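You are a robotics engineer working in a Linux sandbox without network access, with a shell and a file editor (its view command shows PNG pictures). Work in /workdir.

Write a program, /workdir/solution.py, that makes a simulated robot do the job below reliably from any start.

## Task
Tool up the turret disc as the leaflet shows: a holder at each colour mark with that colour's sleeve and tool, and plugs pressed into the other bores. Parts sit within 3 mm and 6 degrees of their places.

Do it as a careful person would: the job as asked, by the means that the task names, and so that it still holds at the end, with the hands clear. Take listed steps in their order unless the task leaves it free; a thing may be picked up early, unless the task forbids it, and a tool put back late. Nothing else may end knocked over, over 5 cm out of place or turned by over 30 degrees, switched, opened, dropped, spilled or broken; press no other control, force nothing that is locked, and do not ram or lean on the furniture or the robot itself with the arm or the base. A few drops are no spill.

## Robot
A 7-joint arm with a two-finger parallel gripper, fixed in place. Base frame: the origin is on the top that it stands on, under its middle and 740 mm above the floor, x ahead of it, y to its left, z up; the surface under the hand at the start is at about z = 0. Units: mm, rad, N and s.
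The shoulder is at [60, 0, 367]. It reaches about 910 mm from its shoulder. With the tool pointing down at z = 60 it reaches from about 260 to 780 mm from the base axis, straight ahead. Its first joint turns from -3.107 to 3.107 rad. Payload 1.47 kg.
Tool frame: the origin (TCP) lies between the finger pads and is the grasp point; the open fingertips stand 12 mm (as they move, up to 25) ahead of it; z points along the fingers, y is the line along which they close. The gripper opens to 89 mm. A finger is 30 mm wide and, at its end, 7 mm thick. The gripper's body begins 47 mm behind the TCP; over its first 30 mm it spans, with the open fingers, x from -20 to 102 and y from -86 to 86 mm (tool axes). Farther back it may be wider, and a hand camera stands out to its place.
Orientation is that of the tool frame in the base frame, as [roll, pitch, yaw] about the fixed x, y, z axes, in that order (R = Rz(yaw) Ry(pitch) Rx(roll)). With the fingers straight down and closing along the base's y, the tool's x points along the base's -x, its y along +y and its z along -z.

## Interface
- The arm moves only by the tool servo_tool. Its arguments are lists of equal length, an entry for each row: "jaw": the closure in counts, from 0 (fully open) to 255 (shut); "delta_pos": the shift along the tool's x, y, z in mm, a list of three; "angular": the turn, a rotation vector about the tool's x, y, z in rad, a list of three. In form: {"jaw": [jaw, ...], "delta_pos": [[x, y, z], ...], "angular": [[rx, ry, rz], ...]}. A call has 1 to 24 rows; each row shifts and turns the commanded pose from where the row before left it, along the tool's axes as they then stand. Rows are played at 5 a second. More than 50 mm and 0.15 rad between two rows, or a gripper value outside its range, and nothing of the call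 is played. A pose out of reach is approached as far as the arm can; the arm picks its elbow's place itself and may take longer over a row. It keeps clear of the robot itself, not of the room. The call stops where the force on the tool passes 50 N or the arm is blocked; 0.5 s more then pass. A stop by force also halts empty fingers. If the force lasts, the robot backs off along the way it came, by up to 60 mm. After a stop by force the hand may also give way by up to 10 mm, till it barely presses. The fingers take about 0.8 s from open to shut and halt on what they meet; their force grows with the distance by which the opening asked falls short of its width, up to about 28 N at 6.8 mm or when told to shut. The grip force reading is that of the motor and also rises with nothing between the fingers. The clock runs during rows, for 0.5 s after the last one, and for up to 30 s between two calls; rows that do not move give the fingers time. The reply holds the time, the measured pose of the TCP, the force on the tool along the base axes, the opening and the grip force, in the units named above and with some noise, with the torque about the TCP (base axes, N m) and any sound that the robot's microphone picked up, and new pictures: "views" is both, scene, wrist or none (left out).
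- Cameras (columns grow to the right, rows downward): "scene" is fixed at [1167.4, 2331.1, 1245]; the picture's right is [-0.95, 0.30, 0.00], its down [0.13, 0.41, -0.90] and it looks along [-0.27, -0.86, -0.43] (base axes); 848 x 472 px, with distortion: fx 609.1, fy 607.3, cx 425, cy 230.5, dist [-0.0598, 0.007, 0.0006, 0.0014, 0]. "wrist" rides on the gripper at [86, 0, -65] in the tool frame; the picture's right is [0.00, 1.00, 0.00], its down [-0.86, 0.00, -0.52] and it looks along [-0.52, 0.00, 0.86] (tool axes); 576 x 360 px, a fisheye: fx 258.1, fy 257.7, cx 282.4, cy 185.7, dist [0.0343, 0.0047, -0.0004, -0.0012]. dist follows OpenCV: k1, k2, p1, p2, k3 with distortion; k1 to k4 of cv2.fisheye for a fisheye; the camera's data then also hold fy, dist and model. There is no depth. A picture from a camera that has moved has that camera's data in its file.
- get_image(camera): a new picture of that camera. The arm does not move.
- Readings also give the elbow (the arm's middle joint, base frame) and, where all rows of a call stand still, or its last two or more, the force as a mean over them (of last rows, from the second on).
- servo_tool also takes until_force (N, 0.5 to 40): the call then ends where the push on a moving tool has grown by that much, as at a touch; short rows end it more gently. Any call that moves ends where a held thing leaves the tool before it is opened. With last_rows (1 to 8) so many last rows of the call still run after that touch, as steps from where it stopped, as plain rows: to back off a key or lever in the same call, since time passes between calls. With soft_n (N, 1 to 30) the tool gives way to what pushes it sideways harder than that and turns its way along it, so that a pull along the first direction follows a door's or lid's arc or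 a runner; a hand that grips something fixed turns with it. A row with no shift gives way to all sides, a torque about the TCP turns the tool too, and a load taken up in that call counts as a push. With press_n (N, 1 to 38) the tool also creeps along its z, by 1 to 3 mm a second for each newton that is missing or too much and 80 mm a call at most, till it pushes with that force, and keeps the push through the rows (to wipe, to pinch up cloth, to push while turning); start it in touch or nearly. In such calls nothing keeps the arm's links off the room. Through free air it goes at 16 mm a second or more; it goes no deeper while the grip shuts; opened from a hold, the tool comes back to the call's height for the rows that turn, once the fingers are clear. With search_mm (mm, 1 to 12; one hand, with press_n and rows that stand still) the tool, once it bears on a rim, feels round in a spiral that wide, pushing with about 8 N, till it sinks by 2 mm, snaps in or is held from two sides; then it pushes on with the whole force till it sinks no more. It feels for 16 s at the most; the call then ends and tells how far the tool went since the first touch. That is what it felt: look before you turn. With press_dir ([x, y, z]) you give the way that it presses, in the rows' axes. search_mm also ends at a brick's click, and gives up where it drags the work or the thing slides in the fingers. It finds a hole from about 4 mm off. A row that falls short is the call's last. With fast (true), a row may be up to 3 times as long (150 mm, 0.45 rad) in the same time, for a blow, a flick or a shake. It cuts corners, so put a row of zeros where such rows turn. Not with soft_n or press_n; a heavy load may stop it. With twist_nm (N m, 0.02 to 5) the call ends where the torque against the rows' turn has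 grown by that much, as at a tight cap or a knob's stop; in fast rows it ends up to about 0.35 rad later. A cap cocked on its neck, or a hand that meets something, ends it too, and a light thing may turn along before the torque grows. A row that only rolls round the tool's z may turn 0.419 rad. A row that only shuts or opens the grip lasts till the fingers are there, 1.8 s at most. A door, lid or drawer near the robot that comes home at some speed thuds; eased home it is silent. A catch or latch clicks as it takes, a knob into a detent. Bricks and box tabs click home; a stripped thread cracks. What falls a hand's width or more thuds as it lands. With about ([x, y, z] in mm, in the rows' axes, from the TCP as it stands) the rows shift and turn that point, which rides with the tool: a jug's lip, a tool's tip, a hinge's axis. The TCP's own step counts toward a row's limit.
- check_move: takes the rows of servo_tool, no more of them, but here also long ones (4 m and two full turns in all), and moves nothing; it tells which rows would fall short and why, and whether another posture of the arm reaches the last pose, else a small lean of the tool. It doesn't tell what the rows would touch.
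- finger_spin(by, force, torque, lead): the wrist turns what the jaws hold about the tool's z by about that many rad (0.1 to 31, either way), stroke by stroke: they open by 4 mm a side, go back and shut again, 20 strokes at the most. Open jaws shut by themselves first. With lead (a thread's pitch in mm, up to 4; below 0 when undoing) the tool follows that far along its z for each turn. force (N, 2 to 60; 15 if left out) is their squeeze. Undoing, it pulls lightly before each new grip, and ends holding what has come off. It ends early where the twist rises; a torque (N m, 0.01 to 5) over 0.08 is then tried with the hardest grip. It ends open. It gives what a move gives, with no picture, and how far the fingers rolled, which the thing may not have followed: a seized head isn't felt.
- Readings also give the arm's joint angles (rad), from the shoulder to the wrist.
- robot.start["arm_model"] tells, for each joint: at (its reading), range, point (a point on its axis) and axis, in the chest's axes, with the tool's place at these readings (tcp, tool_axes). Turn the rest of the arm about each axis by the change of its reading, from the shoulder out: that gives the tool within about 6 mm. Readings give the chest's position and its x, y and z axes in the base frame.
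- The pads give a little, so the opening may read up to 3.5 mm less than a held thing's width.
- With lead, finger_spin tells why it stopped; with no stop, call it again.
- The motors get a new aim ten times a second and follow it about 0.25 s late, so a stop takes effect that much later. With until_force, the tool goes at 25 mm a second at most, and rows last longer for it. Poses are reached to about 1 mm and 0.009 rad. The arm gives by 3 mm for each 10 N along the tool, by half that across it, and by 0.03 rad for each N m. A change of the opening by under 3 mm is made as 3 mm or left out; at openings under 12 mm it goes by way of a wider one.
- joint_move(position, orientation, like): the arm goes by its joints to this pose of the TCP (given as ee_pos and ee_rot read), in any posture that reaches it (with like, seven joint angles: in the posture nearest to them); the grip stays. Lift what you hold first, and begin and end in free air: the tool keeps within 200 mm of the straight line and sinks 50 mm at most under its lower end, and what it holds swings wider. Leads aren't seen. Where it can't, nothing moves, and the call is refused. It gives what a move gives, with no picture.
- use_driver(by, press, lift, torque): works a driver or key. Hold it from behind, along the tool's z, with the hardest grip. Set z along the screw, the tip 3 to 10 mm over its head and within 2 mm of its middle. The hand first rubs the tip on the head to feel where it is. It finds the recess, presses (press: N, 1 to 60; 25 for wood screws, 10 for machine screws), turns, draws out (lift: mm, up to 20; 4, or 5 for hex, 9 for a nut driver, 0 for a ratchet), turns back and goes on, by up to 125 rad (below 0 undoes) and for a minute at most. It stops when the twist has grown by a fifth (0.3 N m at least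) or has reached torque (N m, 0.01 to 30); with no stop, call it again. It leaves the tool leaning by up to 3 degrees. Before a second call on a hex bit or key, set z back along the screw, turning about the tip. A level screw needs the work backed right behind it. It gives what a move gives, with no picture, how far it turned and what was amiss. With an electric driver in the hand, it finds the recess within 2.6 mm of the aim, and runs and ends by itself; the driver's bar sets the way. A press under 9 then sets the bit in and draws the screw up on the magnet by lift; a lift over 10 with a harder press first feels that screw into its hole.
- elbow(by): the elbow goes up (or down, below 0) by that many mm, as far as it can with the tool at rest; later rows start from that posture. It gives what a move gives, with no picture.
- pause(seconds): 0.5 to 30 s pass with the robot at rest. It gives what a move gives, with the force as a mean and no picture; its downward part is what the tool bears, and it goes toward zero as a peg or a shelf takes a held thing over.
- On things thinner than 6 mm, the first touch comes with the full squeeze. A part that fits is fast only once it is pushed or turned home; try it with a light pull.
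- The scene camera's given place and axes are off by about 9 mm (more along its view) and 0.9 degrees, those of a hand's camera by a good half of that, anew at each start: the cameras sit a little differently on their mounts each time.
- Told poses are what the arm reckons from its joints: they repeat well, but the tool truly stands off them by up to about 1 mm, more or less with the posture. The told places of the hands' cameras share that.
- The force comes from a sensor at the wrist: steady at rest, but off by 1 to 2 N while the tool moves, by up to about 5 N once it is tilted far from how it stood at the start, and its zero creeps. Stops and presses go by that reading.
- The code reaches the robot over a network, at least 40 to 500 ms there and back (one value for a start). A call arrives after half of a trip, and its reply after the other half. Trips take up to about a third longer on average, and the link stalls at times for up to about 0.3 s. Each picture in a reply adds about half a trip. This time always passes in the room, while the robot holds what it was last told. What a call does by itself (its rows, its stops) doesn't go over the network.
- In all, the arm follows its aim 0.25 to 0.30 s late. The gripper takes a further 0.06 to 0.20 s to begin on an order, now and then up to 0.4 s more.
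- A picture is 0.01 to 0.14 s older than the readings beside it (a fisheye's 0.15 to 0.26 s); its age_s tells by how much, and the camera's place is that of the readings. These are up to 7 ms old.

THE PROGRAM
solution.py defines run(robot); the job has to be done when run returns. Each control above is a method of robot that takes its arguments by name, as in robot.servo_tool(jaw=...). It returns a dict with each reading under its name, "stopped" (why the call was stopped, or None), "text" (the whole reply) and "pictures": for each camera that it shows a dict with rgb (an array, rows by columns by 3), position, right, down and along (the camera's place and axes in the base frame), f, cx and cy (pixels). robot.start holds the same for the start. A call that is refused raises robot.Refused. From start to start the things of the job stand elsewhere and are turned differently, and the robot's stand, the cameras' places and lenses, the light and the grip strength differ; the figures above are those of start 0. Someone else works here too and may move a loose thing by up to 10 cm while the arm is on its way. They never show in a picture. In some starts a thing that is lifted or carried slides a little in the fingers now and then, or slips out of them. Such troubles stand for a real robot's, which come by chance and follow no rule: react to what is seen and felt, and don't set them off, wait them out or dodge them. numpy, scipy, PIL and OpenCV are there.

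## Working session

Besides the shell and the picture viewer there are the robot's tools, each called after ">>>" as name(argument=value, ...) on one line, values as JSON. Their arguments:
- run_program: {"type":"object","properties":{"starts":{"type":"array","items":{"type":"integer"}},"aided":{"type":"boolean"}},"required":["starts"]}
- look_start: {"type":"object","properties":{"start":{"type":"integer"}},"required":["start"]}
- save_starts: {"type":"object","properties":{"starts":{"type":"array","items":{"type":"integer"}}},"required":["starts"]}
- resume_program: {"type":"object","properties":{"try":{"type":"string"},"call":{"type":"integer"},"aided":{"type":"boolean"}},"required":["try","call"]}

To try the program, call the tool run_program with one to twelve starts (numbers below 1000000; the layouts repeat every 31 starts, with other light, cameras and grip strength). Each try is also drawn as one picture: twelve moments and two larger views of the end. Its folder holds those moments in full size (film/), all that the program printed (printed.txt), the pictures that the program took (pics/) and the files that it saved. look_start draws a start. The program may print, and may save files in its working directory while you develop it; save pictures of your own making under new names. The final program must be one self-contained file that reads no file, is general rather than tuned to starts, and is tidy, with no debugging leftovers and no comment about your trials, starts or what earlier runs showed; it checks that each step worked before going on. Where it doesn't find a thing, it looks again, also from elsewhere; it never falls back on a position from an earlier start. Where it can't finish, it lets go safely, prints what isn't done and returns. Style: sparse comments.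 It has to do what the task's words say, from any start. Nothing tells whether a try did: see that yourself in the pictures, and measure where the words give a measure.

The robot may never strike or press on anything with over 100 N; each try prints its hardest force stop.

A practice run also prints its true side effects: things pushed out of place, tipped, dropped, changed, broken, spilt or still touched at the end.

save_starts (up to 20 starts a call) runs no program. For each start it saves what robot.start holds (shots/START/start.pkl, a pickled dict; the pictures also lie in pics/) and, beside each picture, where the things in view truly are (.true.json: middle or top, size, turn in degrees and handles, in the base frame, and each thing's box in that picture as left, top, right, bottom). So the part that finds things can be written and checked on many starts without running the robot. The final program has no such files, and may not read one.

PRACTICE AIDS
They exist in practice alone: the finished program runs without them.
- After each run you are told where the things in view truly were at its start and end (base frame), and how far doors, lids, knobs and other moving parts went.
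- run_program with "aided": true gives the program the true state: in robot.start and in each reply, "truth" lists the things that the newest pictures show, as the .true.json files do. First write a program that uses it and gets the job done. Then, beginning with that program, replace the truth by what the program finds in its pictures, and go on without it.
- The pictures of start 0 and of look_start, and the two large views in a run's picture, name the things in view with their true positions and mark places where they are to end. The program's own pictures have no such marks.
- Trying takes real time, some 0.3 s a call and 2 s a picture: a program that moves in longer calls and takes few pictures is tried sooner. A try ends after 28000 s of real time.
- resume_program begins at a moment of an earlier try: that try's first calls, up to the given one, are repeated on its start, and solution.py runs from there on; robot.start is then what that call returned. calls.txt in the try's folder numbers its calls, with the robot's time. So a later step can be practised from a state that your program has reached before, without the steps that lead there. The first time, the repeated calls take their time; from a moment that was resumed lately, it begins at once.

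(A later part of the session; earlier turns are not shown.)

```bash
cd /workdir && ls -la . src dev runs && cat src/a_model.py
```

```text
.:
total 68
drwxr-xr-x  8 agent agent  4096 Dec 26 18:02 .
drwxr-xr-x 22 root  root   4096 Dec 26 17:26 ..
drwxr-xr-x  2 agent agent  4096 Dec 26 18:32 dev
drwxr-xr-x  2 agent agent  4096 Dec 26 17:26 pics
drwxr-xr-x 22 agent agent  4096 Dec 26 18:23 runs
drwxr-xr-x 33 agent agent  4096 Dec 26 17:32 shots
-rw-r--r--  1 agent agent 30343 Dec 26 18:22 solution.py
drwxr-xr-x  2 agent agent  4096 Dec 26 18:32 src
drwxr-xr-x  3 agent agent  4096 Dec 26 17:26 start0

dev:
total 20240
drwxr-xr-x 2 agent agent    4096 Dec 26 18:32 .
drwxr-xr-x 8 agent agent    4096 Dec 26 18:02 ..
-rw-r--r-- 1 agent agent    3996 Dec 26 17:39 base.py
-rw-r--r-- 1 agent agent    2271 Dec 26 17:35 cam.py
-rw-r--r-- 1 agent agent    2239 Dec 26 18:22 collect.py
-rw-r--r-- 1 agent agent     629 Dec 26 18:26 cs.py
-rw-r--r-- 1 agent agent    1586 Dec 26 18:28 data.py
-rw-r--r-- 1 agent agent    1325 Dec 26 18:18 f1.txt
-rw-r--r-- 1 agent agent    1786 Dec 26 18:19 f2.txt
-rw-r--r-- 1 agent agent    2239 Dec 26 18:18 feas.py
-rw-r--r-- 1 agent agent    3095 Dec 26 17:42 fit0.py
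-rw-r--r-- 1 agent agent     538 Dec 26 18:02 layout.py
-rw-r--r-- 1 agent agent    1777 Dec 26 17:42 m1.py
-rw-r--r-- 1 agent agent     846 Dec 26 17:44 m2.py
-rw-r--r-- 1 agent agent     947 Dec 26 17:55 m3.py
-rw-r--r-- 1 agent agent     123 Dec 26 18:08 m4.py
-rw-r--r-- 1 agent agent     937 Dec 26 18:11 m5.py
-rw-r--r-- 1 agent agent    1719 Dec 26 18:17 m6.py
-rw-r--r-- 1 agent agent     260 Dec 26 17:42 p25.pkl
-rw-r--r-- 1 agent agent 4624392 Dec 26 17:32 scene_close.png
-rw-r--r-- 1 agent agent     487 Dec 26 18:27 t1.py
-rw-r--r-- 1 agent agent    1882 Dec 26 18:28 t2.py
-rw-r--r-- 1 agent agent    1193 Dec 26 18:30 t3.py
-rw-r--r-- 1 agent agent     895 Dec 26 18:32 t4.py
-rw-r--r-- 1 agent agent    1732 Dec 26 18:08 tight.py
-rw-r--r-- 1 agent agent 2700021 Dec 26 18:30 v.png
-rw-r--r-- 1 agent agent 3479742 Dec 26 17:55 w.png
-rw-r--r-- 1 agent agent 3762423 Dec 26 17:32 wrist_all0.png
-rw-r--r-- 1 agent agent 3880405 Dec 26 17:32 wrist_all1.png
-rw-r--r-- 1 agent agent 2163258 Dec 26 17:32 wrist_all2.png

runs:
total 88
drwxr-xr-x 22 agent agent 4096 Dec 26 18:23 .
drwxr-xr-x  8 agent agent 4096 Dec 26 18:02 ..
drwxr-xr-x  3 agent agent 4096 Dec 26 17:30 002_start1
drwxr-xr-x  4 agent agent 4096 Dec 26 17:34 004_start7
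drwxr-xr-x  4 agent agent 4096 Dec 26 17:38 005_start11
drwxr-xr-x  4 agent agent 4096 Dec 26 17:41 006_start25
drwxr-xr-x  4 agent agent 4096 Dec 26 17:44 007_start11
drwxr-xr-x  4 agent agent 4096 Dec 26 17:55 008_start11
drwxr-xr-x  4 agent agent 4096 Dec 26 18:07 009_start24
drwxr-xr-x  4 agent agent 4096 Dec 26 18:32 010_start2
drwxr-xr-x  4 agent agent 4096 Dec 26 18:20 010_start23
drwxr-xr-x  4 agent agent 4096 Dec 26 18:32 010_start7
drwxr-xr-x  4 agent agent 4096 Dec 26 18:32 011_start13
drwxr-xr-x  4 agent agent 4096 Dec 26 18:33 011_start17
drwxr-xr-x  4 agent agent 4096 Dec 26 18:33 011_start21
drwxr-xr-x  4 agent agent 4096 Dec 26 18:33 011_start23
drwxr-xr-x  4 agent agent 4096 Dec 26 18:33 011_start31
drwxr-xr-x  4 agent agent 4096 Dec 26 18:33 011_start34
drwxr-xr-x  4 agent agent 4096 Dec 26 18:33 011_start36
drwxr-xr-x  4 agent agent 4096 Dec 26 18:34 011_start40
drwxr-xr-x  4 agent agent 4096 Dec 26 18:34 011_start47
drwxr-xr-x  4 agent agent 4096 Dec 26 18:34 011_start51

src:
total 68
drwxr-xr-x 2 agent agent  4096 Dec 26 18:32 .
drwxr-xr-x 8 agent agent  4096 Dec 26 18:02 ..
-rw-r--r-- 1 agent agent 14828 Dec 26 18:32 a_model.py
-rw-r--r-- 1 agent agent 10372 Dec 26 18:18 b_plan.py
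-rw-r--r-- 1 agent agent  2984 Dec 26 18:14 c_arm.py
-rw-r--r-- 1 agent agent 12412 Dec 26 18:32 d_see.py
-rw-r--r-- 1 agent agent 10232 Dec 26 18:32 e_find.py
"""Tools up the turret disc in the leaflet's order: plugs, holders, sleeves, tools."""
from dataclasses import dataclass, field
from functools import lru_cache

import cv2
import numpy as np
from scipy.ndimage import gaussian_filter1d
from scipy.optimize import least_squares
from scipy.sparse.csgraph import dijkstra
from scipy.spatial.transform import Rotation

UP = np.array([0.0, 0.0, 1.0])
BACK_OFF = 52.0


class Trouble(Exception):
    pass


# ---------------------------------------------------------------- geometry

def unit(v):
    v = np.asarray(v, float)
    return v / np.maximum(np.linalg.norm(v, axis=-1, keepdims=True), 1e-9)


def heading(angle):
    angle = np.asarray(angle, float)
    return np.stack([np.cos(angle), np.sin(angle), np.zeros_like(angle)], -1)


def wrap(angle):
    return (angle + np.pi) % (2 * np.pi) - np.pi


def turn(vector):
    return Rotation.from_rotvec(vector).as_matrix()


def turn_of(matrix):
    return Rotation.from_matrix(matrix).as_rotvec()


def angle_between(a, b):
    return np.arccos(np.clip(np.dot(a, b), -1, 1))


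def frame_about(axis):
    x = unit(np.cross(UP, axis)) if abs(axis[2]) < 0.9 else unit(np.cross([0, 1, 0], axis))
    return np.column_stack([x, np.cross(axis, x), axis])


def hand_down(yaw, lean=0.0):
    x = heading(yaw)
    return np.column_stack([x, np.cross(-UP, x), -UP]) @ turn([0, lean, 0])


class Solid:
    """A box, or a cylinder about its third axis."""

    def __init__(self, centre, axes, half, round_=False, margin=0.0):
        self.centre, self.axes = np.asarray(centre, float), np.asarray(axes, float)
        self.half, self.round, self.margin = np.asarray(half, float), round_, margin
        self.extent = np.abs(self.axes) @ self.half + margin

    def distance(self, points):
        q = (points - self.centre) @ self.axes
        if self.round:
            d = np.stack([np.hypot(q[..., 0], q[..., 1]) - self.half[0], np.abs(q[..., 2]) - self.half[2]])
        else:
            d = np.moveaxis(np.abs(q) - self.half, -1, 0)
        return np.sqrt((np.maximum(d, 0) ** 2).sum(0)) + np.minimum(d.max(0), 0) - self.margin

    def hides(self, points, eye, inset=1.5):
        o, half = (eye - self.centre) @ self.axes, self.half - inset
        d = (points - eye) @ self.axes + 1e-9
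        t0, t1 = (-half - o) / d, (half - o) / d
        near, far = np.minimum(t0, t1).max(-1), np.maximum(t0, t1).min(-1)
        if self.round:
            a, b = (d[..., :2] ** 2).sum(-1), d[..., :2] @ o[:2]
            root = np.sqrt(np.maximum(b * b - a * (o[:2] @ o[:2] - half[0] ** 2), 0))
            near, far = np.maximum(near, (-b - root) / a), np.minimum(far, (-b + root) / a)
        return np.maximum(near, 0) < np.minimum(far, 1)


def block(x, y, yaw, half_x, half_y, z0, z1, margin=0.0):
    return Solid([x, y, (z0 + z1) / 2], turn(yaw * UP), [half_x, half_y, (z1 - z0) / 2], margin=margin)


def rod(foot, axis, s0, s1, radius, margin=0.0):
    centre = np.asarray(foot, float) + axis * (s0 + s1) / 2
    return Solid(centre, frame_about(axis), [radius, radius, (s1 - s0) / 2], True, margin)


def clearance(points, solids, cap=30.0, radius=0.0):
    """Least distance, up to cap, from each set of points (n, m, 3) to the solids."""
    flat = points.reshape(-1, 3)
    columns = np.ascontiguousarray(flat.T)
    low, high = columns.min(1), columns.max(1)
    radius = np.broadcast_to(radius, points.shape[:2]).ravel()
    reach = cap + radius.max()
    best = np.full(len(flat), cap)
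    for solid in solids:
        lo, hi = solid.centre - solid.extent - reach, solid.centre + solid.extent + reach
        if (hi < low).any() or (lo > high).any():
            continue
        near = np.flatnonzero((columns[2] < hi[2]) & (columns[0] > lo[0]) & (columns[0] < hi[0])
                              & (columns[1] > lo[1]) & (columns[1] < hi[1]))
        best[near] = np.minimum(best[near], solid.distance(flat[near]) - radius[near])
    return best.reshape(points.shape[:2]).min(1)


# ---------------------------------------------------------------- parts and fixtures

@dataclass(frozen=True)
class Kind:
    name: str
    group: str
    colour: str
    sections: tuple     # (from, to, radius) along the axis, starting at the foot
    painted: tuple      # the stretch that bears the colour
    grip: tuple         # the stretch that the pads may hold
    bore: float
    mouth_z: float
    seat_z: float

    @property
    def length(self):
        return self.sections[-1][1]

    @property
    def radius(self):
        return self.sections[-1][2]

    @property
    def middle(self):
        return sum(self.painted) / 2


def sleeve_kind(colour, bore):
    return Kind(colour + ' sleeve', 'sleeve', colour, ((0, 28, 10), (28, 38, 14)), (28, 38), (28, 38), bore, 102, 74)


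def tool_kind(name, colour, length, radius, mouth_z):
    band = mouth_z - 68 + 2 * (colour == 'white')
    return Kind(name, 'tool', colour, ((0, length, radius),), (band, band + 16), (46, length - 5), 0, mouth_z, 72)


PLUG = Kind('blanking plug', 'plug', 'yellow', ((0, 12, 10), (12, 24, 14)), (0, 24), (12, 24), 0, 66, 54)
HOLDER = Kind('tool holder', 'holder', 'black', ((0, 36, 10), (36, 72, 22)), (36, 72), (38, 70), 11, 66, 30)
SLEEVES = (sleeve_kind('blue', 8.7), sleeve_kind('green', 6.7), sleeve_kind('red', 5.7))
TOOLS = (tool_kind('core drill', 'white', 110, 10, 102), tool_kind('twist drill', 'blue', 125, 8, 112),
         tool_kind('reamer', 'green', 120, 6, 112), tool_kind('spot drill', 'red', 89, 5, 112))

DISC_TOP, DISC_FLAT, BORE_CIRCLE, MARK_CIRCLE = 66.0, 103.5, 74.0, 42.7
RACK_TOP, RACK_FLOOR = 26.0, 6.0
HOLDER_RACK, TOOL_RACK = (80.0, 75.0), (110.0, 70.0)
TOOL_HOLES = {'core drill': (82.5, 35), 'twist drill': (27.5, 35), 'reamer': (-27.5, 35), 'spot drill': (-82.5, 35)}
LEAFLET_HALF, LEAFLET_HEIGHT, LEAFLET_SLOPE = 210.0, 297.0, np.radians(63)


@dataclass(eq=False)
class Part:
    kind: Kind
    foot: np.ndarray
    axis: np.ndarray = field(default_factory=UP.copy)
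    score: float = 0.0

    def at(self, s):
        return self.foot + s * self.axis

    @property
    def head(self):
        return self.at(self.kind.middle)

    @property
    def upright(self):
        return self.axis[2] > 0.96

    def moved(self, shift, rotation):
        return Part(self.kind, rotation @ self.foot + shift, rotation @ self.axis, self.score)

    def solids(self, margin=0.0):
        return [rod(self.foot, self.axis, *section, margin) for section in self.kind.sections]

    def points(self):
        ring = heading(np.arange(12) * np.pi / 6) @ frame_about(self.axis).T
        return np.concatenate([self.at(s) + r * ring for s0, s1, r in self.kind.sections
                               for s in np.linspace(s0, s1, int((s1 - s0) / 9) + 2)])


def disc_solids(x, y, yaw):
    side = DISC_FLAT * np.tan(np.pi / 8)
    body = [block(x, y, yaw + k * np.pi / 4, DISC_FLAT, side, 0, DISC_TOP) for k in range(4)]
    bolts = [rod([x, y, 0] + turn(yaw * UP) @ [a, b, 0], UP, 0, 13, 7) for a in (-27, 27) for b in (-123, 123)]
    return body + [block(x, y, yaw, 40, 139, 0, 8)] + bolts


def rack_solids(x, y, yaw, half):
    tabs = block(x, y, yaw, half[0] + 20, 11, 0, 4)
    bolts = [rod([x, y, 0] + side * (half[0] + 10) * heading(yaw), UP, 0, 8, 5) for side in (-1, 1)]
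    return [block(x, y, yaw, *half, 0, RACK_TOP), tabs] + bolts


def leaflet_axes(yaw):
    """Across the face, up its slope, and out of it; yaw points from the lower edge to the back."""
    slope = heading(yaw) * np.cos(LEAFLET_SLOPE) + UP * np.sin(LEAFLET_SLOPE)
    across = heading(yaw - np.pi / 2)
    return np.column_stack([across, slope, np.cross(across, slope)])


def leaflet_solids(x, y, yaw):
    axes, edge = leaflet_axes(yaw), np.array([x, y, 0])
    face = Solid(edge + axes @ [0, LEAFLET_HEIGHT / 2, -3], axes, [LEAFLET_HALF, LEAFLET_HEIGHT / 2, 3], margin=6)
    props = [block(*(edge + heading(yaw) * (front + 195) / 2)[:2], yaw, (195 - front) / 2, LEAFLET_HALF, 0, top, 4)
             for front, top in ((50, 95), (100, 190))]
    return [face] + props


BENCH = block(0, 0, 0, 3000, 3000, -100, 0)
STAND = [block(0, 43, 0, 135.5, 171, 75, 100, 3), rod([0, 0, 0], UP, 0, 80, 122), rod([-105, 165, 0], UP, 100, 900, 35)]
COLUMN = [rod([60, 0, 0], UP, 100, 420, 61, 3), block(0, 0, 0, 45, 25, 100, 150)]


# ---------------------------------------------------------------- hand and arm

def tip_reach(width):
    return np.sqrt(55 ** 2 - (width / 2 - 9) ** 2) - 29.9


FINGER_PIECES = 12


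def hand_pieces(width):
    """The hand as pieces of two four-cornered ends each, in the tool frame."""
    def slab(x0, x1, y0, y1, z):
        return [(x0, y0, z), (x1, y0, z), (x1, y1, z), (x0, y1, z)]

    def link(a, b, half_x, half):
        side = unit([a[1] - b[1], b[0] - a[0]]) * half
        return [[(x, *(np.array(end) + s * side)) for x, s in ((-half_x, -1), (half_x, -1), (half_x, 1), (-half_x, 1))]
                for end in (a, b)]

    d, t = width / 2, tip_reach(width)
    swing = 0.701 - np.arcsin((d - 9) / 55)
    elbow = (35 + 47 * np.cos(swing) - 18 * np.sin(swing), -91 + 47 * np.sin(swing) + 18 * np.cos(swing))
    finger = [[slab(-15, 15, d, d + 7, t), slab(-15, 15, d, d + 7, t - 42)],
              [slab(-11, 11, d + 7, d + 15, t - 10), slab(-11, 11, d + 7, d + 15, t - 42)],
              [slab(-14, 14, d + 4, d + 19, t - 41), slab(-14, 14, d + 4, d + 19, t - 54)],
              link((d + 11, t - 48), (20, -76), 14, 6), link((d + 13, t - 46), elbow, 6, 7), link(elbow, (35, -91), 6, 7)]
    camera = ((91, -100), (109, -87.5), (96, -67), (77, -80))
    bracket = ((34, -129), (88, -96), (82, -86), (30, -119))
    body = [[slab(-24, 24, -40, 40, -47), slab(-37, 37, -25, 25, -148)],
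            [slab(-20, 20, -54, 54, -47), slab(-27, 27, -49, 49, -148)],
            [slab(-57, -28, -16, 16, -84), slab(-57, -28, -16, 16, -122)],
            [[(x, y, z) for x, z in camera] for y in (-12.5, 12.5)],
            [[(x, y, z) for x, z in bracket] for y in (-5, 5)]]
    finger = np.array(finger, float)
    return np.concatenate([finger, finger * [1, -1, 1], np.array(body, float)])


def surface_points(piece, spacing):
    near, far = piece
    faces = [near, far] + [[near[k], near[k - 1], far[k - 1], far[k]] for k in range(4)]
    points = []
    for a, b, c, d in faces:
        u = np.linspace(0, 1, int(np.linalg.norm(b - a) / spacing) + 2)[:, None, None]
        v = np.linspace(0, 1, int(np.linalg.norm(d - a) / spacing) + 2)[None, :, None]
        points.append(((a * (1 - u) + b * u) * (1 - v) + (d * (1 - u) + c * u) * v).reshape(-1, 3))
    return np.unique(np.concatenate(points).round(2), axis=0)


@lru_cache(None)
def hand_points(width, spacing):
    return np.concatenate([surface_points(piece, spacing) for piece in hand_pieces(width)])


def placed(points, positions, rotations):
    return points @ np.swapaxes(rotations, -1, -2) + positions[..., None, :]


class Kinematics:
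    def __init__(self, start):
        model, chest = start['arm_model'], np.array(start['chest position'])
        self.zero = np.array(model['at'])
        self.low, self.high = np.array(model['range']).T
        self.points, self.axes = np.array(model['point']) + chest, unit(model['axis'])
        self.tcp = np.array(model['tcp']) + chest
        self.tool = Rotation.from_matrix(np.array(model['tool_axes']).T).as_matrix()
        self.cross = np.cross(np.eye(3), self.axes[:, None])
        self.slack = np.array([0.3, 0.3, 0.4, 0.2, 0.4, 0.4, 0.6])

    def forward(self, q):
        R, shift, points, axes = np.tile(np.eye(3), (len(q), 1, 1)), 0.0, [], []
        for k, K in enumerate(self.cross):
            points.append(R @ self.points[k] + shift)
            axes.append(R @ self.axes[k])
            a = (q[:, k] - self.zero[k])[:, None, None]
            R = R @ (np.eye(3) + np.sin(a) * K + (1 - np.cos(a)) * (K @ K))
            shift = points[-1] - R @ self.points[k]
        return R @ self.tcp + shift, R @ self.tool, np.stack(points, 1), np.stack(axes, 1)

    def inverse(self, position, rotation, q, steps=40, relax=0.1):
        """Joint angles near q for the poses; relax draws them off the limits and the elbow upward."""
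        q = np.array(q, float)
        for step in range(steps):
            tcp, R, points, axes = self.forward(q)
            error = np.hstack([(position - tcp) / 300, turn_of(rotation @ np.swapaxes(R, 1, 2))])
            Jt = np.concatenate([np.cross(axes, tcp[:, None] - points) / 300, axes], 2)
            J = np.swapaxes(Jt, 1, 2)
            Jt = Jt * np.clip(np.minimum(q - self.low, self.high - q) / 0.3 - 0.13, 0.003, 1)[..., None]
            drift = np.maximum(self.low + self.slack - q, 0) - np.maximum(q - self.high + self.slack, 0)
            drift = (3 * drift - q * [0, 0, 1, 0, 0, 0, 0]) * (relax if step < steps - 8 else 0)
            rest = error[..., None] - J @ drift[..., None]
            move = (Jt @ np.linalg.solve(J @ Jt + 2e-5 * np.eye(6), rest))[..., 0] + drift
            move *= np.minimum(1, 0.4 / (np.abs(move).max(1, keepdims=True) + 1e-9))
            q = np.clip(q + move, self.low + 0.04, self.high - 0.04)
        return q, np.linalg.norm(error, axis=1) < 0.002

    def seeds(self, position, rotation):
        """First guesses, (n, k, 7): the plain posture, elbow to either side, wrist turned over."""
        bearing = np.arctan2(position[:, 1], position[:, 0] - self.points[0, 0])
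        shapes = np.array([[0, 0, 0, 2.2, 0, 1.0, 0], [0.9, -0.6, -0.9, 2.5, -0.6, 1.0, 0], [-0.9, -0.6, 0.9, 2.5, 0.6, 1.0, 0],
                           [0.3, -0.3, -0.3, 2.7, 2.6, -0.5, 0], [-0.3, -0.3, 0.3, 2.7, -2.6, -0.5, 0]])
        q = np.tile(shapes, (len(position), 1, 1))
        q[..., 0] = np.clip(q[..., 0] + bearing[:, None], self.low[0], self.high[0])
        R = self.forward(q.reshape(-1, 7))[1].reshape(len(q), -1, 3, 3)
        relative = np.swapaxes(R, 2, 3) @ rotation[:, None]
        q[..., 6] = np.arctan2(relative[..., 1, 0] - relative[..., 0, 1], relative[..., 0, 0] + relative[..., 1, 1])
        return q

    def strain(self, q):
        near_limit = np.maximum(1 - np.minimum(q - self.low, self.high - q) / self.slack, 0)
        return 0.6 * np.abs(q[:, 2]) + 0.7 * np.abs(q[:, 4]) + 0.1 * q[:, 6] ** 2 + 2 * near_limit.sum(1)

    def balls(self, q):
        """Balls that cover the arm from the elbow to the hand, and their radii."""
        tcp, R, points, axes = self.forward(q)
        elbow, wrist, side = points[:, 3], points[:, 5], axes[:, 5]
        bend = wrist - 250 * axes[:, 4]
        centres = [elbow, bend, (2 * bend + wrist) / 3, (bend + 2 * wrist) / 3, wrist, wrist + 40 * side,
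                   wrist - 40 * side, points[:, 6], tcp - 215 * R[..., 2], tcp - 175 * R[..., 2]]
        return np.stack(centres, 1), np.array([85, 60, 55, 55, 50, 48, 48, 48, 45, 48.0])
```

```bash
cd /workdir && cat src/b_plan.py src/c_arm.py
```

```text
# ---------------------------------------------------------------- planning

@dataclass
class Grasp:
    held: Part          # in the tool frame
    cost: float


@dataclass
class Reach:
    """A pose of the hand at a part, with its posture, its opening and its straight ways out."""
    position: np.ndarray
    rotation: np.ndarray
    joints: np.ndarray
    width: float
    lift: float
    out: np.ndarray
    away: np.ndarray
    cost: float


def pad_overlap(held):
    kind = held.kind
    s = np.arange(kind.grip[0] + 0.25, kind.grip[1], 0.5)
    x, _, z = held.at(s[:, None]).T
    tip = tip_reach(2 * kind.radius)
    return 0.5 * np.count_nonzero((np.abs(x) < 14) & (z < tip - 1) & (z > tip - 38))


def shortfall(held):
    """How far short of its seat a held part is when the fingers come down on the mouth."""
    kind = held.kind
    corners = np.array([[x, 0, tip_reach(2 * kind.radius)] for x in (-15, 15)])
    return max(0.0, kind.mouth_z - kind.seat_z + 1.0 - ((corners - held.foot) @ held.axis).min())


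@lru_cache(None)
def grasps_for(kind):
    tip, (g0, g1) = tip_reach(2 * kind.radius), kind.grip
    wanted = min(g1 - g0 - 3, 22)
    if kind.group == 'tool':
        spots = [(s, depth) for s in (g1 - 14, max(g0 + 12, 0.55 * kind.length)) for depth in (3.5, 12)]
    else:
        spots = [((g0 + g1) / 2, depth) for depth in ((7, 14) if kind.group == 'holder' else (3.5, 7))]
    leans = np.radians([0, 4, 8, 12, 17, 23, 30, 37, 45, 53, 62, 75, 90, 110, 135])
    grasps = []
    for lean in np.concatenate([leans, -leans[1:]]):
        axis = np.array([np.sin(lean), 0, -np.cos(lean)])
        for s, depth in spots:
            for x in (0, 6, -6, 10, -10):
                held = Part(kind, np.array([x, 0, tip - depth]) - s * axis, axis)
                overlap, points = pad_overlap(held), held.points()
                if overlap >= 0.55 * wanted and points[np.abs(points[:, 0]) < 32, 2].min(initial=0) > -42:
                    cost = 3.5 * abs(lean) + (x / 7) ** 2 + 4 * max(0, 1 - overlap / wanted) + 0.12 * shortfall(held)
                    grasps.append(Grasp(held, cost))
    return sorted(grasps, key=lambda g: g.cost)


def hand_poses(held, part, rolls):
    """The poses of the hand that put a held part where part is, rolled about its axis."""
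    x = unit(np.cross([0, 1, 0], held.axis))
    inner = np.column_stack([x, np.cross(held.axis, x), held.axis])
    R = frame_about(part.axis) @ turn(np.outer(rolls, UP)) @ inner.T
    return part.foot - R @ held.foot, R


def crowding(room):
    return 12 * np.maximum(0, 1 - room / 9) ** 2 + 0.03 * np.maximum(0, 25 - room)


class Planner:
    def __init__(self, kinematics):
        self.kin = kinematics

    def arm_room(self, q, solids):
        centres, radii = self.kin.balls(q)
        own = clearance(centres[:, 3:], COLUMN, radius=radii[3:] - 22)
        return np.minimum(clearance(centres, solids + STAND + [BENCH], radius=radii), own)

    def hand_room(self, positions, rotations, width, solids, held=None, spacing=6):
        points = hand_points(int(round(width)), spacing)
        if held is not None:
            points = np.concatenate([points, held.points()])
        return clearance(placed(points, positions, rotations), solids + STAND + COLUMN)

    def postures(self, positions, rotations, solids):
        """The easiest clear posture for each pose and its cost, which is infinite where there is none."""
        seeds = self.kin.seeds(positions, rotations)
        n, k = seeds.shape[:2]
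        q, ok = self.kin.inverse(positions.repeat(k, 0), rotations.repeat(k, 0), seeds.reshape(-1, 7))
        room = self.arm_room(q, solids)
        cost = np.where(ok & (room > 3), self.kin.strain(q) + 0.3 * crowding(room), np.inf).reshape(n, k)
        return q.reshape(n, k, 7)[np.arange(n), cost.argmin(1)], cost.min(1)

    def clearest(self, position, rotation, ways, width, solids, held=None):
        """The clearest of some straight ways, which are in order of preference, and the room along it."""
        steps = np.array([5, 11, 20, 30, 41, BACK_OFF])[:, None]
        R = np.tile(rotation, (len(steps), 1, 1))
        best = (-np.inf, UP, 0)
        for way in ways:
            room = self.hand_room(position + steps * way, R, width, solids, held).min()
            if room - 2 * (1 - way[2]) > best[0]:
                best = (room - 2 * (1 - way[2]), way, room)
            if room > 9:
                break
        return best[1:]

    def ways_out(self, position, rotation, width, solids, held, lift):
        """The way of the empty hand, the way on with the lifted part, and the least room."""
        side, shut = unit(np.cross(rotation[:, 1], UP)), 2 * held.kind.radius
        back = np.arctan2(-rotation[:, 2] @ side, -rotation[2, 2])
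        slants = dict.fromkeys(np.round([0, 0.5 * back, back, 1.6 * back, 0.2, -0.2, 0.45, -0.45], 1))
        out, empty = self.clearest(position, rotation, [np.cos(a) * UP + np.sin(a) * side for a in slants], width, solids)
        rise = np.linspace(0, lift, 5)[:, None] * UP
        rising = self.hand_room(position + rise, np.tile(rotation, (5, 1, 1)), shut, solids).min()
        if min(empty, rising) <= 1:
            return out, UP, 0
        ways = [UP] + [np.cos(a) * UP + np.sin(a) * heading(k * np.pi / 6) for a in (0.4, 1.0) for k in range(12)]
        away, loaded = self.clearest(position + lift * UP, rotation, ways, shut, solids, held)
        return out, away, min(empty, rising, loaded + 2)

    def reach(self, held, part, solids, lift, budget=np.inf, support=(), banned=()):
        """The best way to have the hand at a part, or None. It may come very near the supporting solids."""
        rolls = np.radians(np.arange(0, 360, 5)) if abs(part.axis[2]) > 0.96 else np.array([0, np.pi])
        positions, R = hand_poses(held, part, rolls)
        keep = R[:, 2, 2] < 0.15
        for other in banned:
            keep &= np.einsum('nij,ij->n', R, other) < 2.95
        widths = 2 * part.kind.radius + np.array([7, 14])
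        for spacing in (16, 5):
            positions, R = positions[keep], R[keep]
            if not len(R):
                return None
            low = clearance(placed(hand_points(int(widths[0]), 16), positions, R), [BENCH, *support])
            room = self.hand_room(positions, R, widths[0], solids, spacing=spacing)
            room = np.minimum(room, np.where(low > 0.7, 3 * low + 6, 0))
            keep = (room > 1) & (crowding(room) < budget)
        positions, R, room = positions[keep], R[keep], room[keep]
        if not len(R):
            return None
        joints, strain = self.postures(positions, R, solids)
        best = None
        for k in np.argsort(strain + crowding(room))[:8]:
            if strain[k] + crowding(room[k]) >= budget:
                break
            width = widths[int(room[k] > 11)]
            out, away, free = self.ways_out(positions[k], R[k], width, solids, held, lift)
            cost = strain[k] + crowding(min(free, room[k]))
            above = positions[k] + lift * UP + BACK_OFF * away
            if free > 1 and cost < budget and self.kin.inverse(above, R[k], joints[k][None], 15, 0)[1][0]:
                best, budget = Reach(positions[k], R[k], joints[k], width, lift, out, away, cost), cost
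        return best

    def room_at(self, q, width, held, solids):
        positions, R = self.kin.forward(q)[:2]
        return np.minimum(self.hand_room(positions, R, width, solids + [BENCH], held, 16), self.arm_room(q, solids) + 12)

    def stopovers(self, q):
        position, R = (a[0] for a in self.kin.forward(q[None])[:2])
        base = self.kin.points[0] * [1, 1, 0]
        outward, radius = unit((position - base) * [1, 1, 0]), np.hypot(*(position - base)[:2])
        inward = np.clip(radius, 330, 520) - radius
        spots = np.array([position + rise * UP + share * inward * outward
                          for rise in (45, 110, 200, 300) for share in (0, 0.4, 1)])
        lifted, ok = self.kin.inverse(spots, R, np.tile(q, (len(spots), 1)), 25, 0)
        plain = [[np.arctan2(outward[1], outward[0]), shoulder, 0, 2.0, 0, 1.14 - shoulder, roll]
                 for shoulder in (-0.15, -0.5) for roll in (0, q[6])]
        return [*lifted[ok], *np.clip(plain, self.kin.low + 0.05, self.kin.high - 0.05)]

    def route(self, start, goal, width, held, solids):
        """Postures that lead from start to goal on straight joint paths. Near its ends a route may have less room."""
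        def is_clear(a, b):
            q = np.linspace(a, b, int(np.abs(b - a).max() / 0.025) + 2)
            gaps = np.linalg.norm(self.kin.forward(q)[0][:, None] - end_places, axis=2)
            needed = np.minimum((end_room - 1.5 + 0.08 * gaps).min(1), margin)
            return (self.room_at(q, width, held, solids) >= needed).all()

        nodes = np.array([start, goal])
        end_places, end_room = self.kin.forward(nodes)[0], self.room_at(nodes, width, held, solids)
        scatter = np.random.default_rng(0).normal(0, 0.3, (3, 60, 7))
        for attempt, margin in enumerate((20, 20, 12, 8, 5)):
            if attempt == 1:
                nodes = np.array([start, goal] + self.stopovers(start) + self.stopovers(goal))
            elif attempt:
                more = np.clip(np.resize(nodes, (60, 7)) + scatter[attempt - 2], self.kin.low + 0.05, self.kin.high - 0.05)
                nodes = np.concatenate([nodes, more[self.room_at(more, width, held, solids) > margin]])
            path = shortest_path(nodes, is_clear)
            if path:
                return nodes[path[1:]]
        raise Trouble('there is no clear way for the arm')


def shortest_path(nodes, is_clear):
    """From the first posture to the second, testing only the links that would be used."""
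    cost = np.abs((nodes[:, None] - nodes) * [1.5, 2, 1, 1.5, 0.7, 0.7, 0.4]).sum(2) + 0.3
    passed = set()
    for _ in range(600):
        before = dijkstra(cost, indices=0, return_predecessors=True)[1]
        if before[1] < 0:
            break
        path = [1]
        while path[0]:
            path.insert(0, before[path[0]])
        for i, j in zip(path, path[1:]):
            if (i, j) not in passed and not is_clear(nodes[i], nodes[j]):
                cost[i, j] = cost[j, i] = np.inf
                break
            passed.add((i, j))
        else:
            return path
    return None


# ---------------------------------------------------------------- moving

class Arm:
    def __init__(self, robot):
        self.robot, self.jaw = robot, 0
        self.kin = Kinematics(robot.start)
        self.note(robot.start)

    def note(self, reply):
        self.reply, self.stopped, self.width = reply, reply.get('stopped'), reply['width']
        self.position, self.joints = np.array(reply['ee_pos'], float), np.array(reply['joint angles'], float)
        self.rotation = Rotation.from_euler('xyz', reply['ee_rot']).as_matrix()
        self.force = np.array(reply.get('mean force') or reply['contact_force'], float)

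    def rows_to(self, position, rotation, step):
        twist = turn_of(self.rotation.T @ rotation)
        n = int(max(np.linalg.norm(position - self.position) / step, np.linalg.norm(twist) / 0.12)) + 1
        n = min(n, 24)
        frames = self.rotation @ turn(np.outer(np.arange(n) / n, twist))
        shifts = (position - self.position) / n @ frames
        return dict(jaw=[self.jaw] * n, delta_pos=shifts.tolist(), angular=[(twist / n).tolist()] * n)

    def slide(self, position, rotation=None, step=20, **options):
        rows = self.rows_to(position, self.rotation if rotation is None else rotation, step)
        self.note(self.robot.servo_tool(**rows, views='none', **options))

    def settle(self, position, rotation):
        for _ in range(3):
            self.slide(position, rotation, 8, until_force=12)
            if self.stopped or np.linalg.norm(position - self.position) < 0.5:
                return

    def stand(self, rows=2, views='none', **options):
        still = [[0, 0, 0]] * rows
        self.note(self.robot.servo_tool(jaw=[self.jaw] * rows, delta_pos=still, angular=still, views=views, **options))

    def press(self, force, rows, direction=-UP, **options):
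        self.stand(rows, press_n=force, press_dir=(direction @ self.rotation).tolist(), **options)

    def open_to(self, width):
        self.jaw = int(np.clip(round((88.8 - width) / 0.348), 0, 255))
        self.stand(3)

    def can_slide(self, *positions, rotation):
        steps = np.diff([self.position, *positions], axis=0) @ rotation
        still = [[0, 0, 0]] * len(steps)
        reply = self.robot.check_move(jaw=[self.jaw] * len(steps), delta_pos=steps.tolist(), angular=still)
        return 'fall short' not in reply['text']

    def swing(self, goal):
        path = np.linspace(self.joints, goal, int(np.abs((goal - self.joints) * [1, 1, 1, 1, 1, 1, 0.5]).max() / 0.8) + 2)
        for q, position, rotation in zip(path[1:], *self.kin.forward(path[1:])[:2]):
            angles = Rotation.from_matrix(rotation).as_euler('xyz')
            try:
                self.note(self.robot.joint_move(position=position.tolist(), orientation=angles.tolist(), like=q.tolist()))
            except self.robot.Refused as why:
                raise Trouble(f'a move was refused: {why}') from None
            if self.stopped:
                return
```

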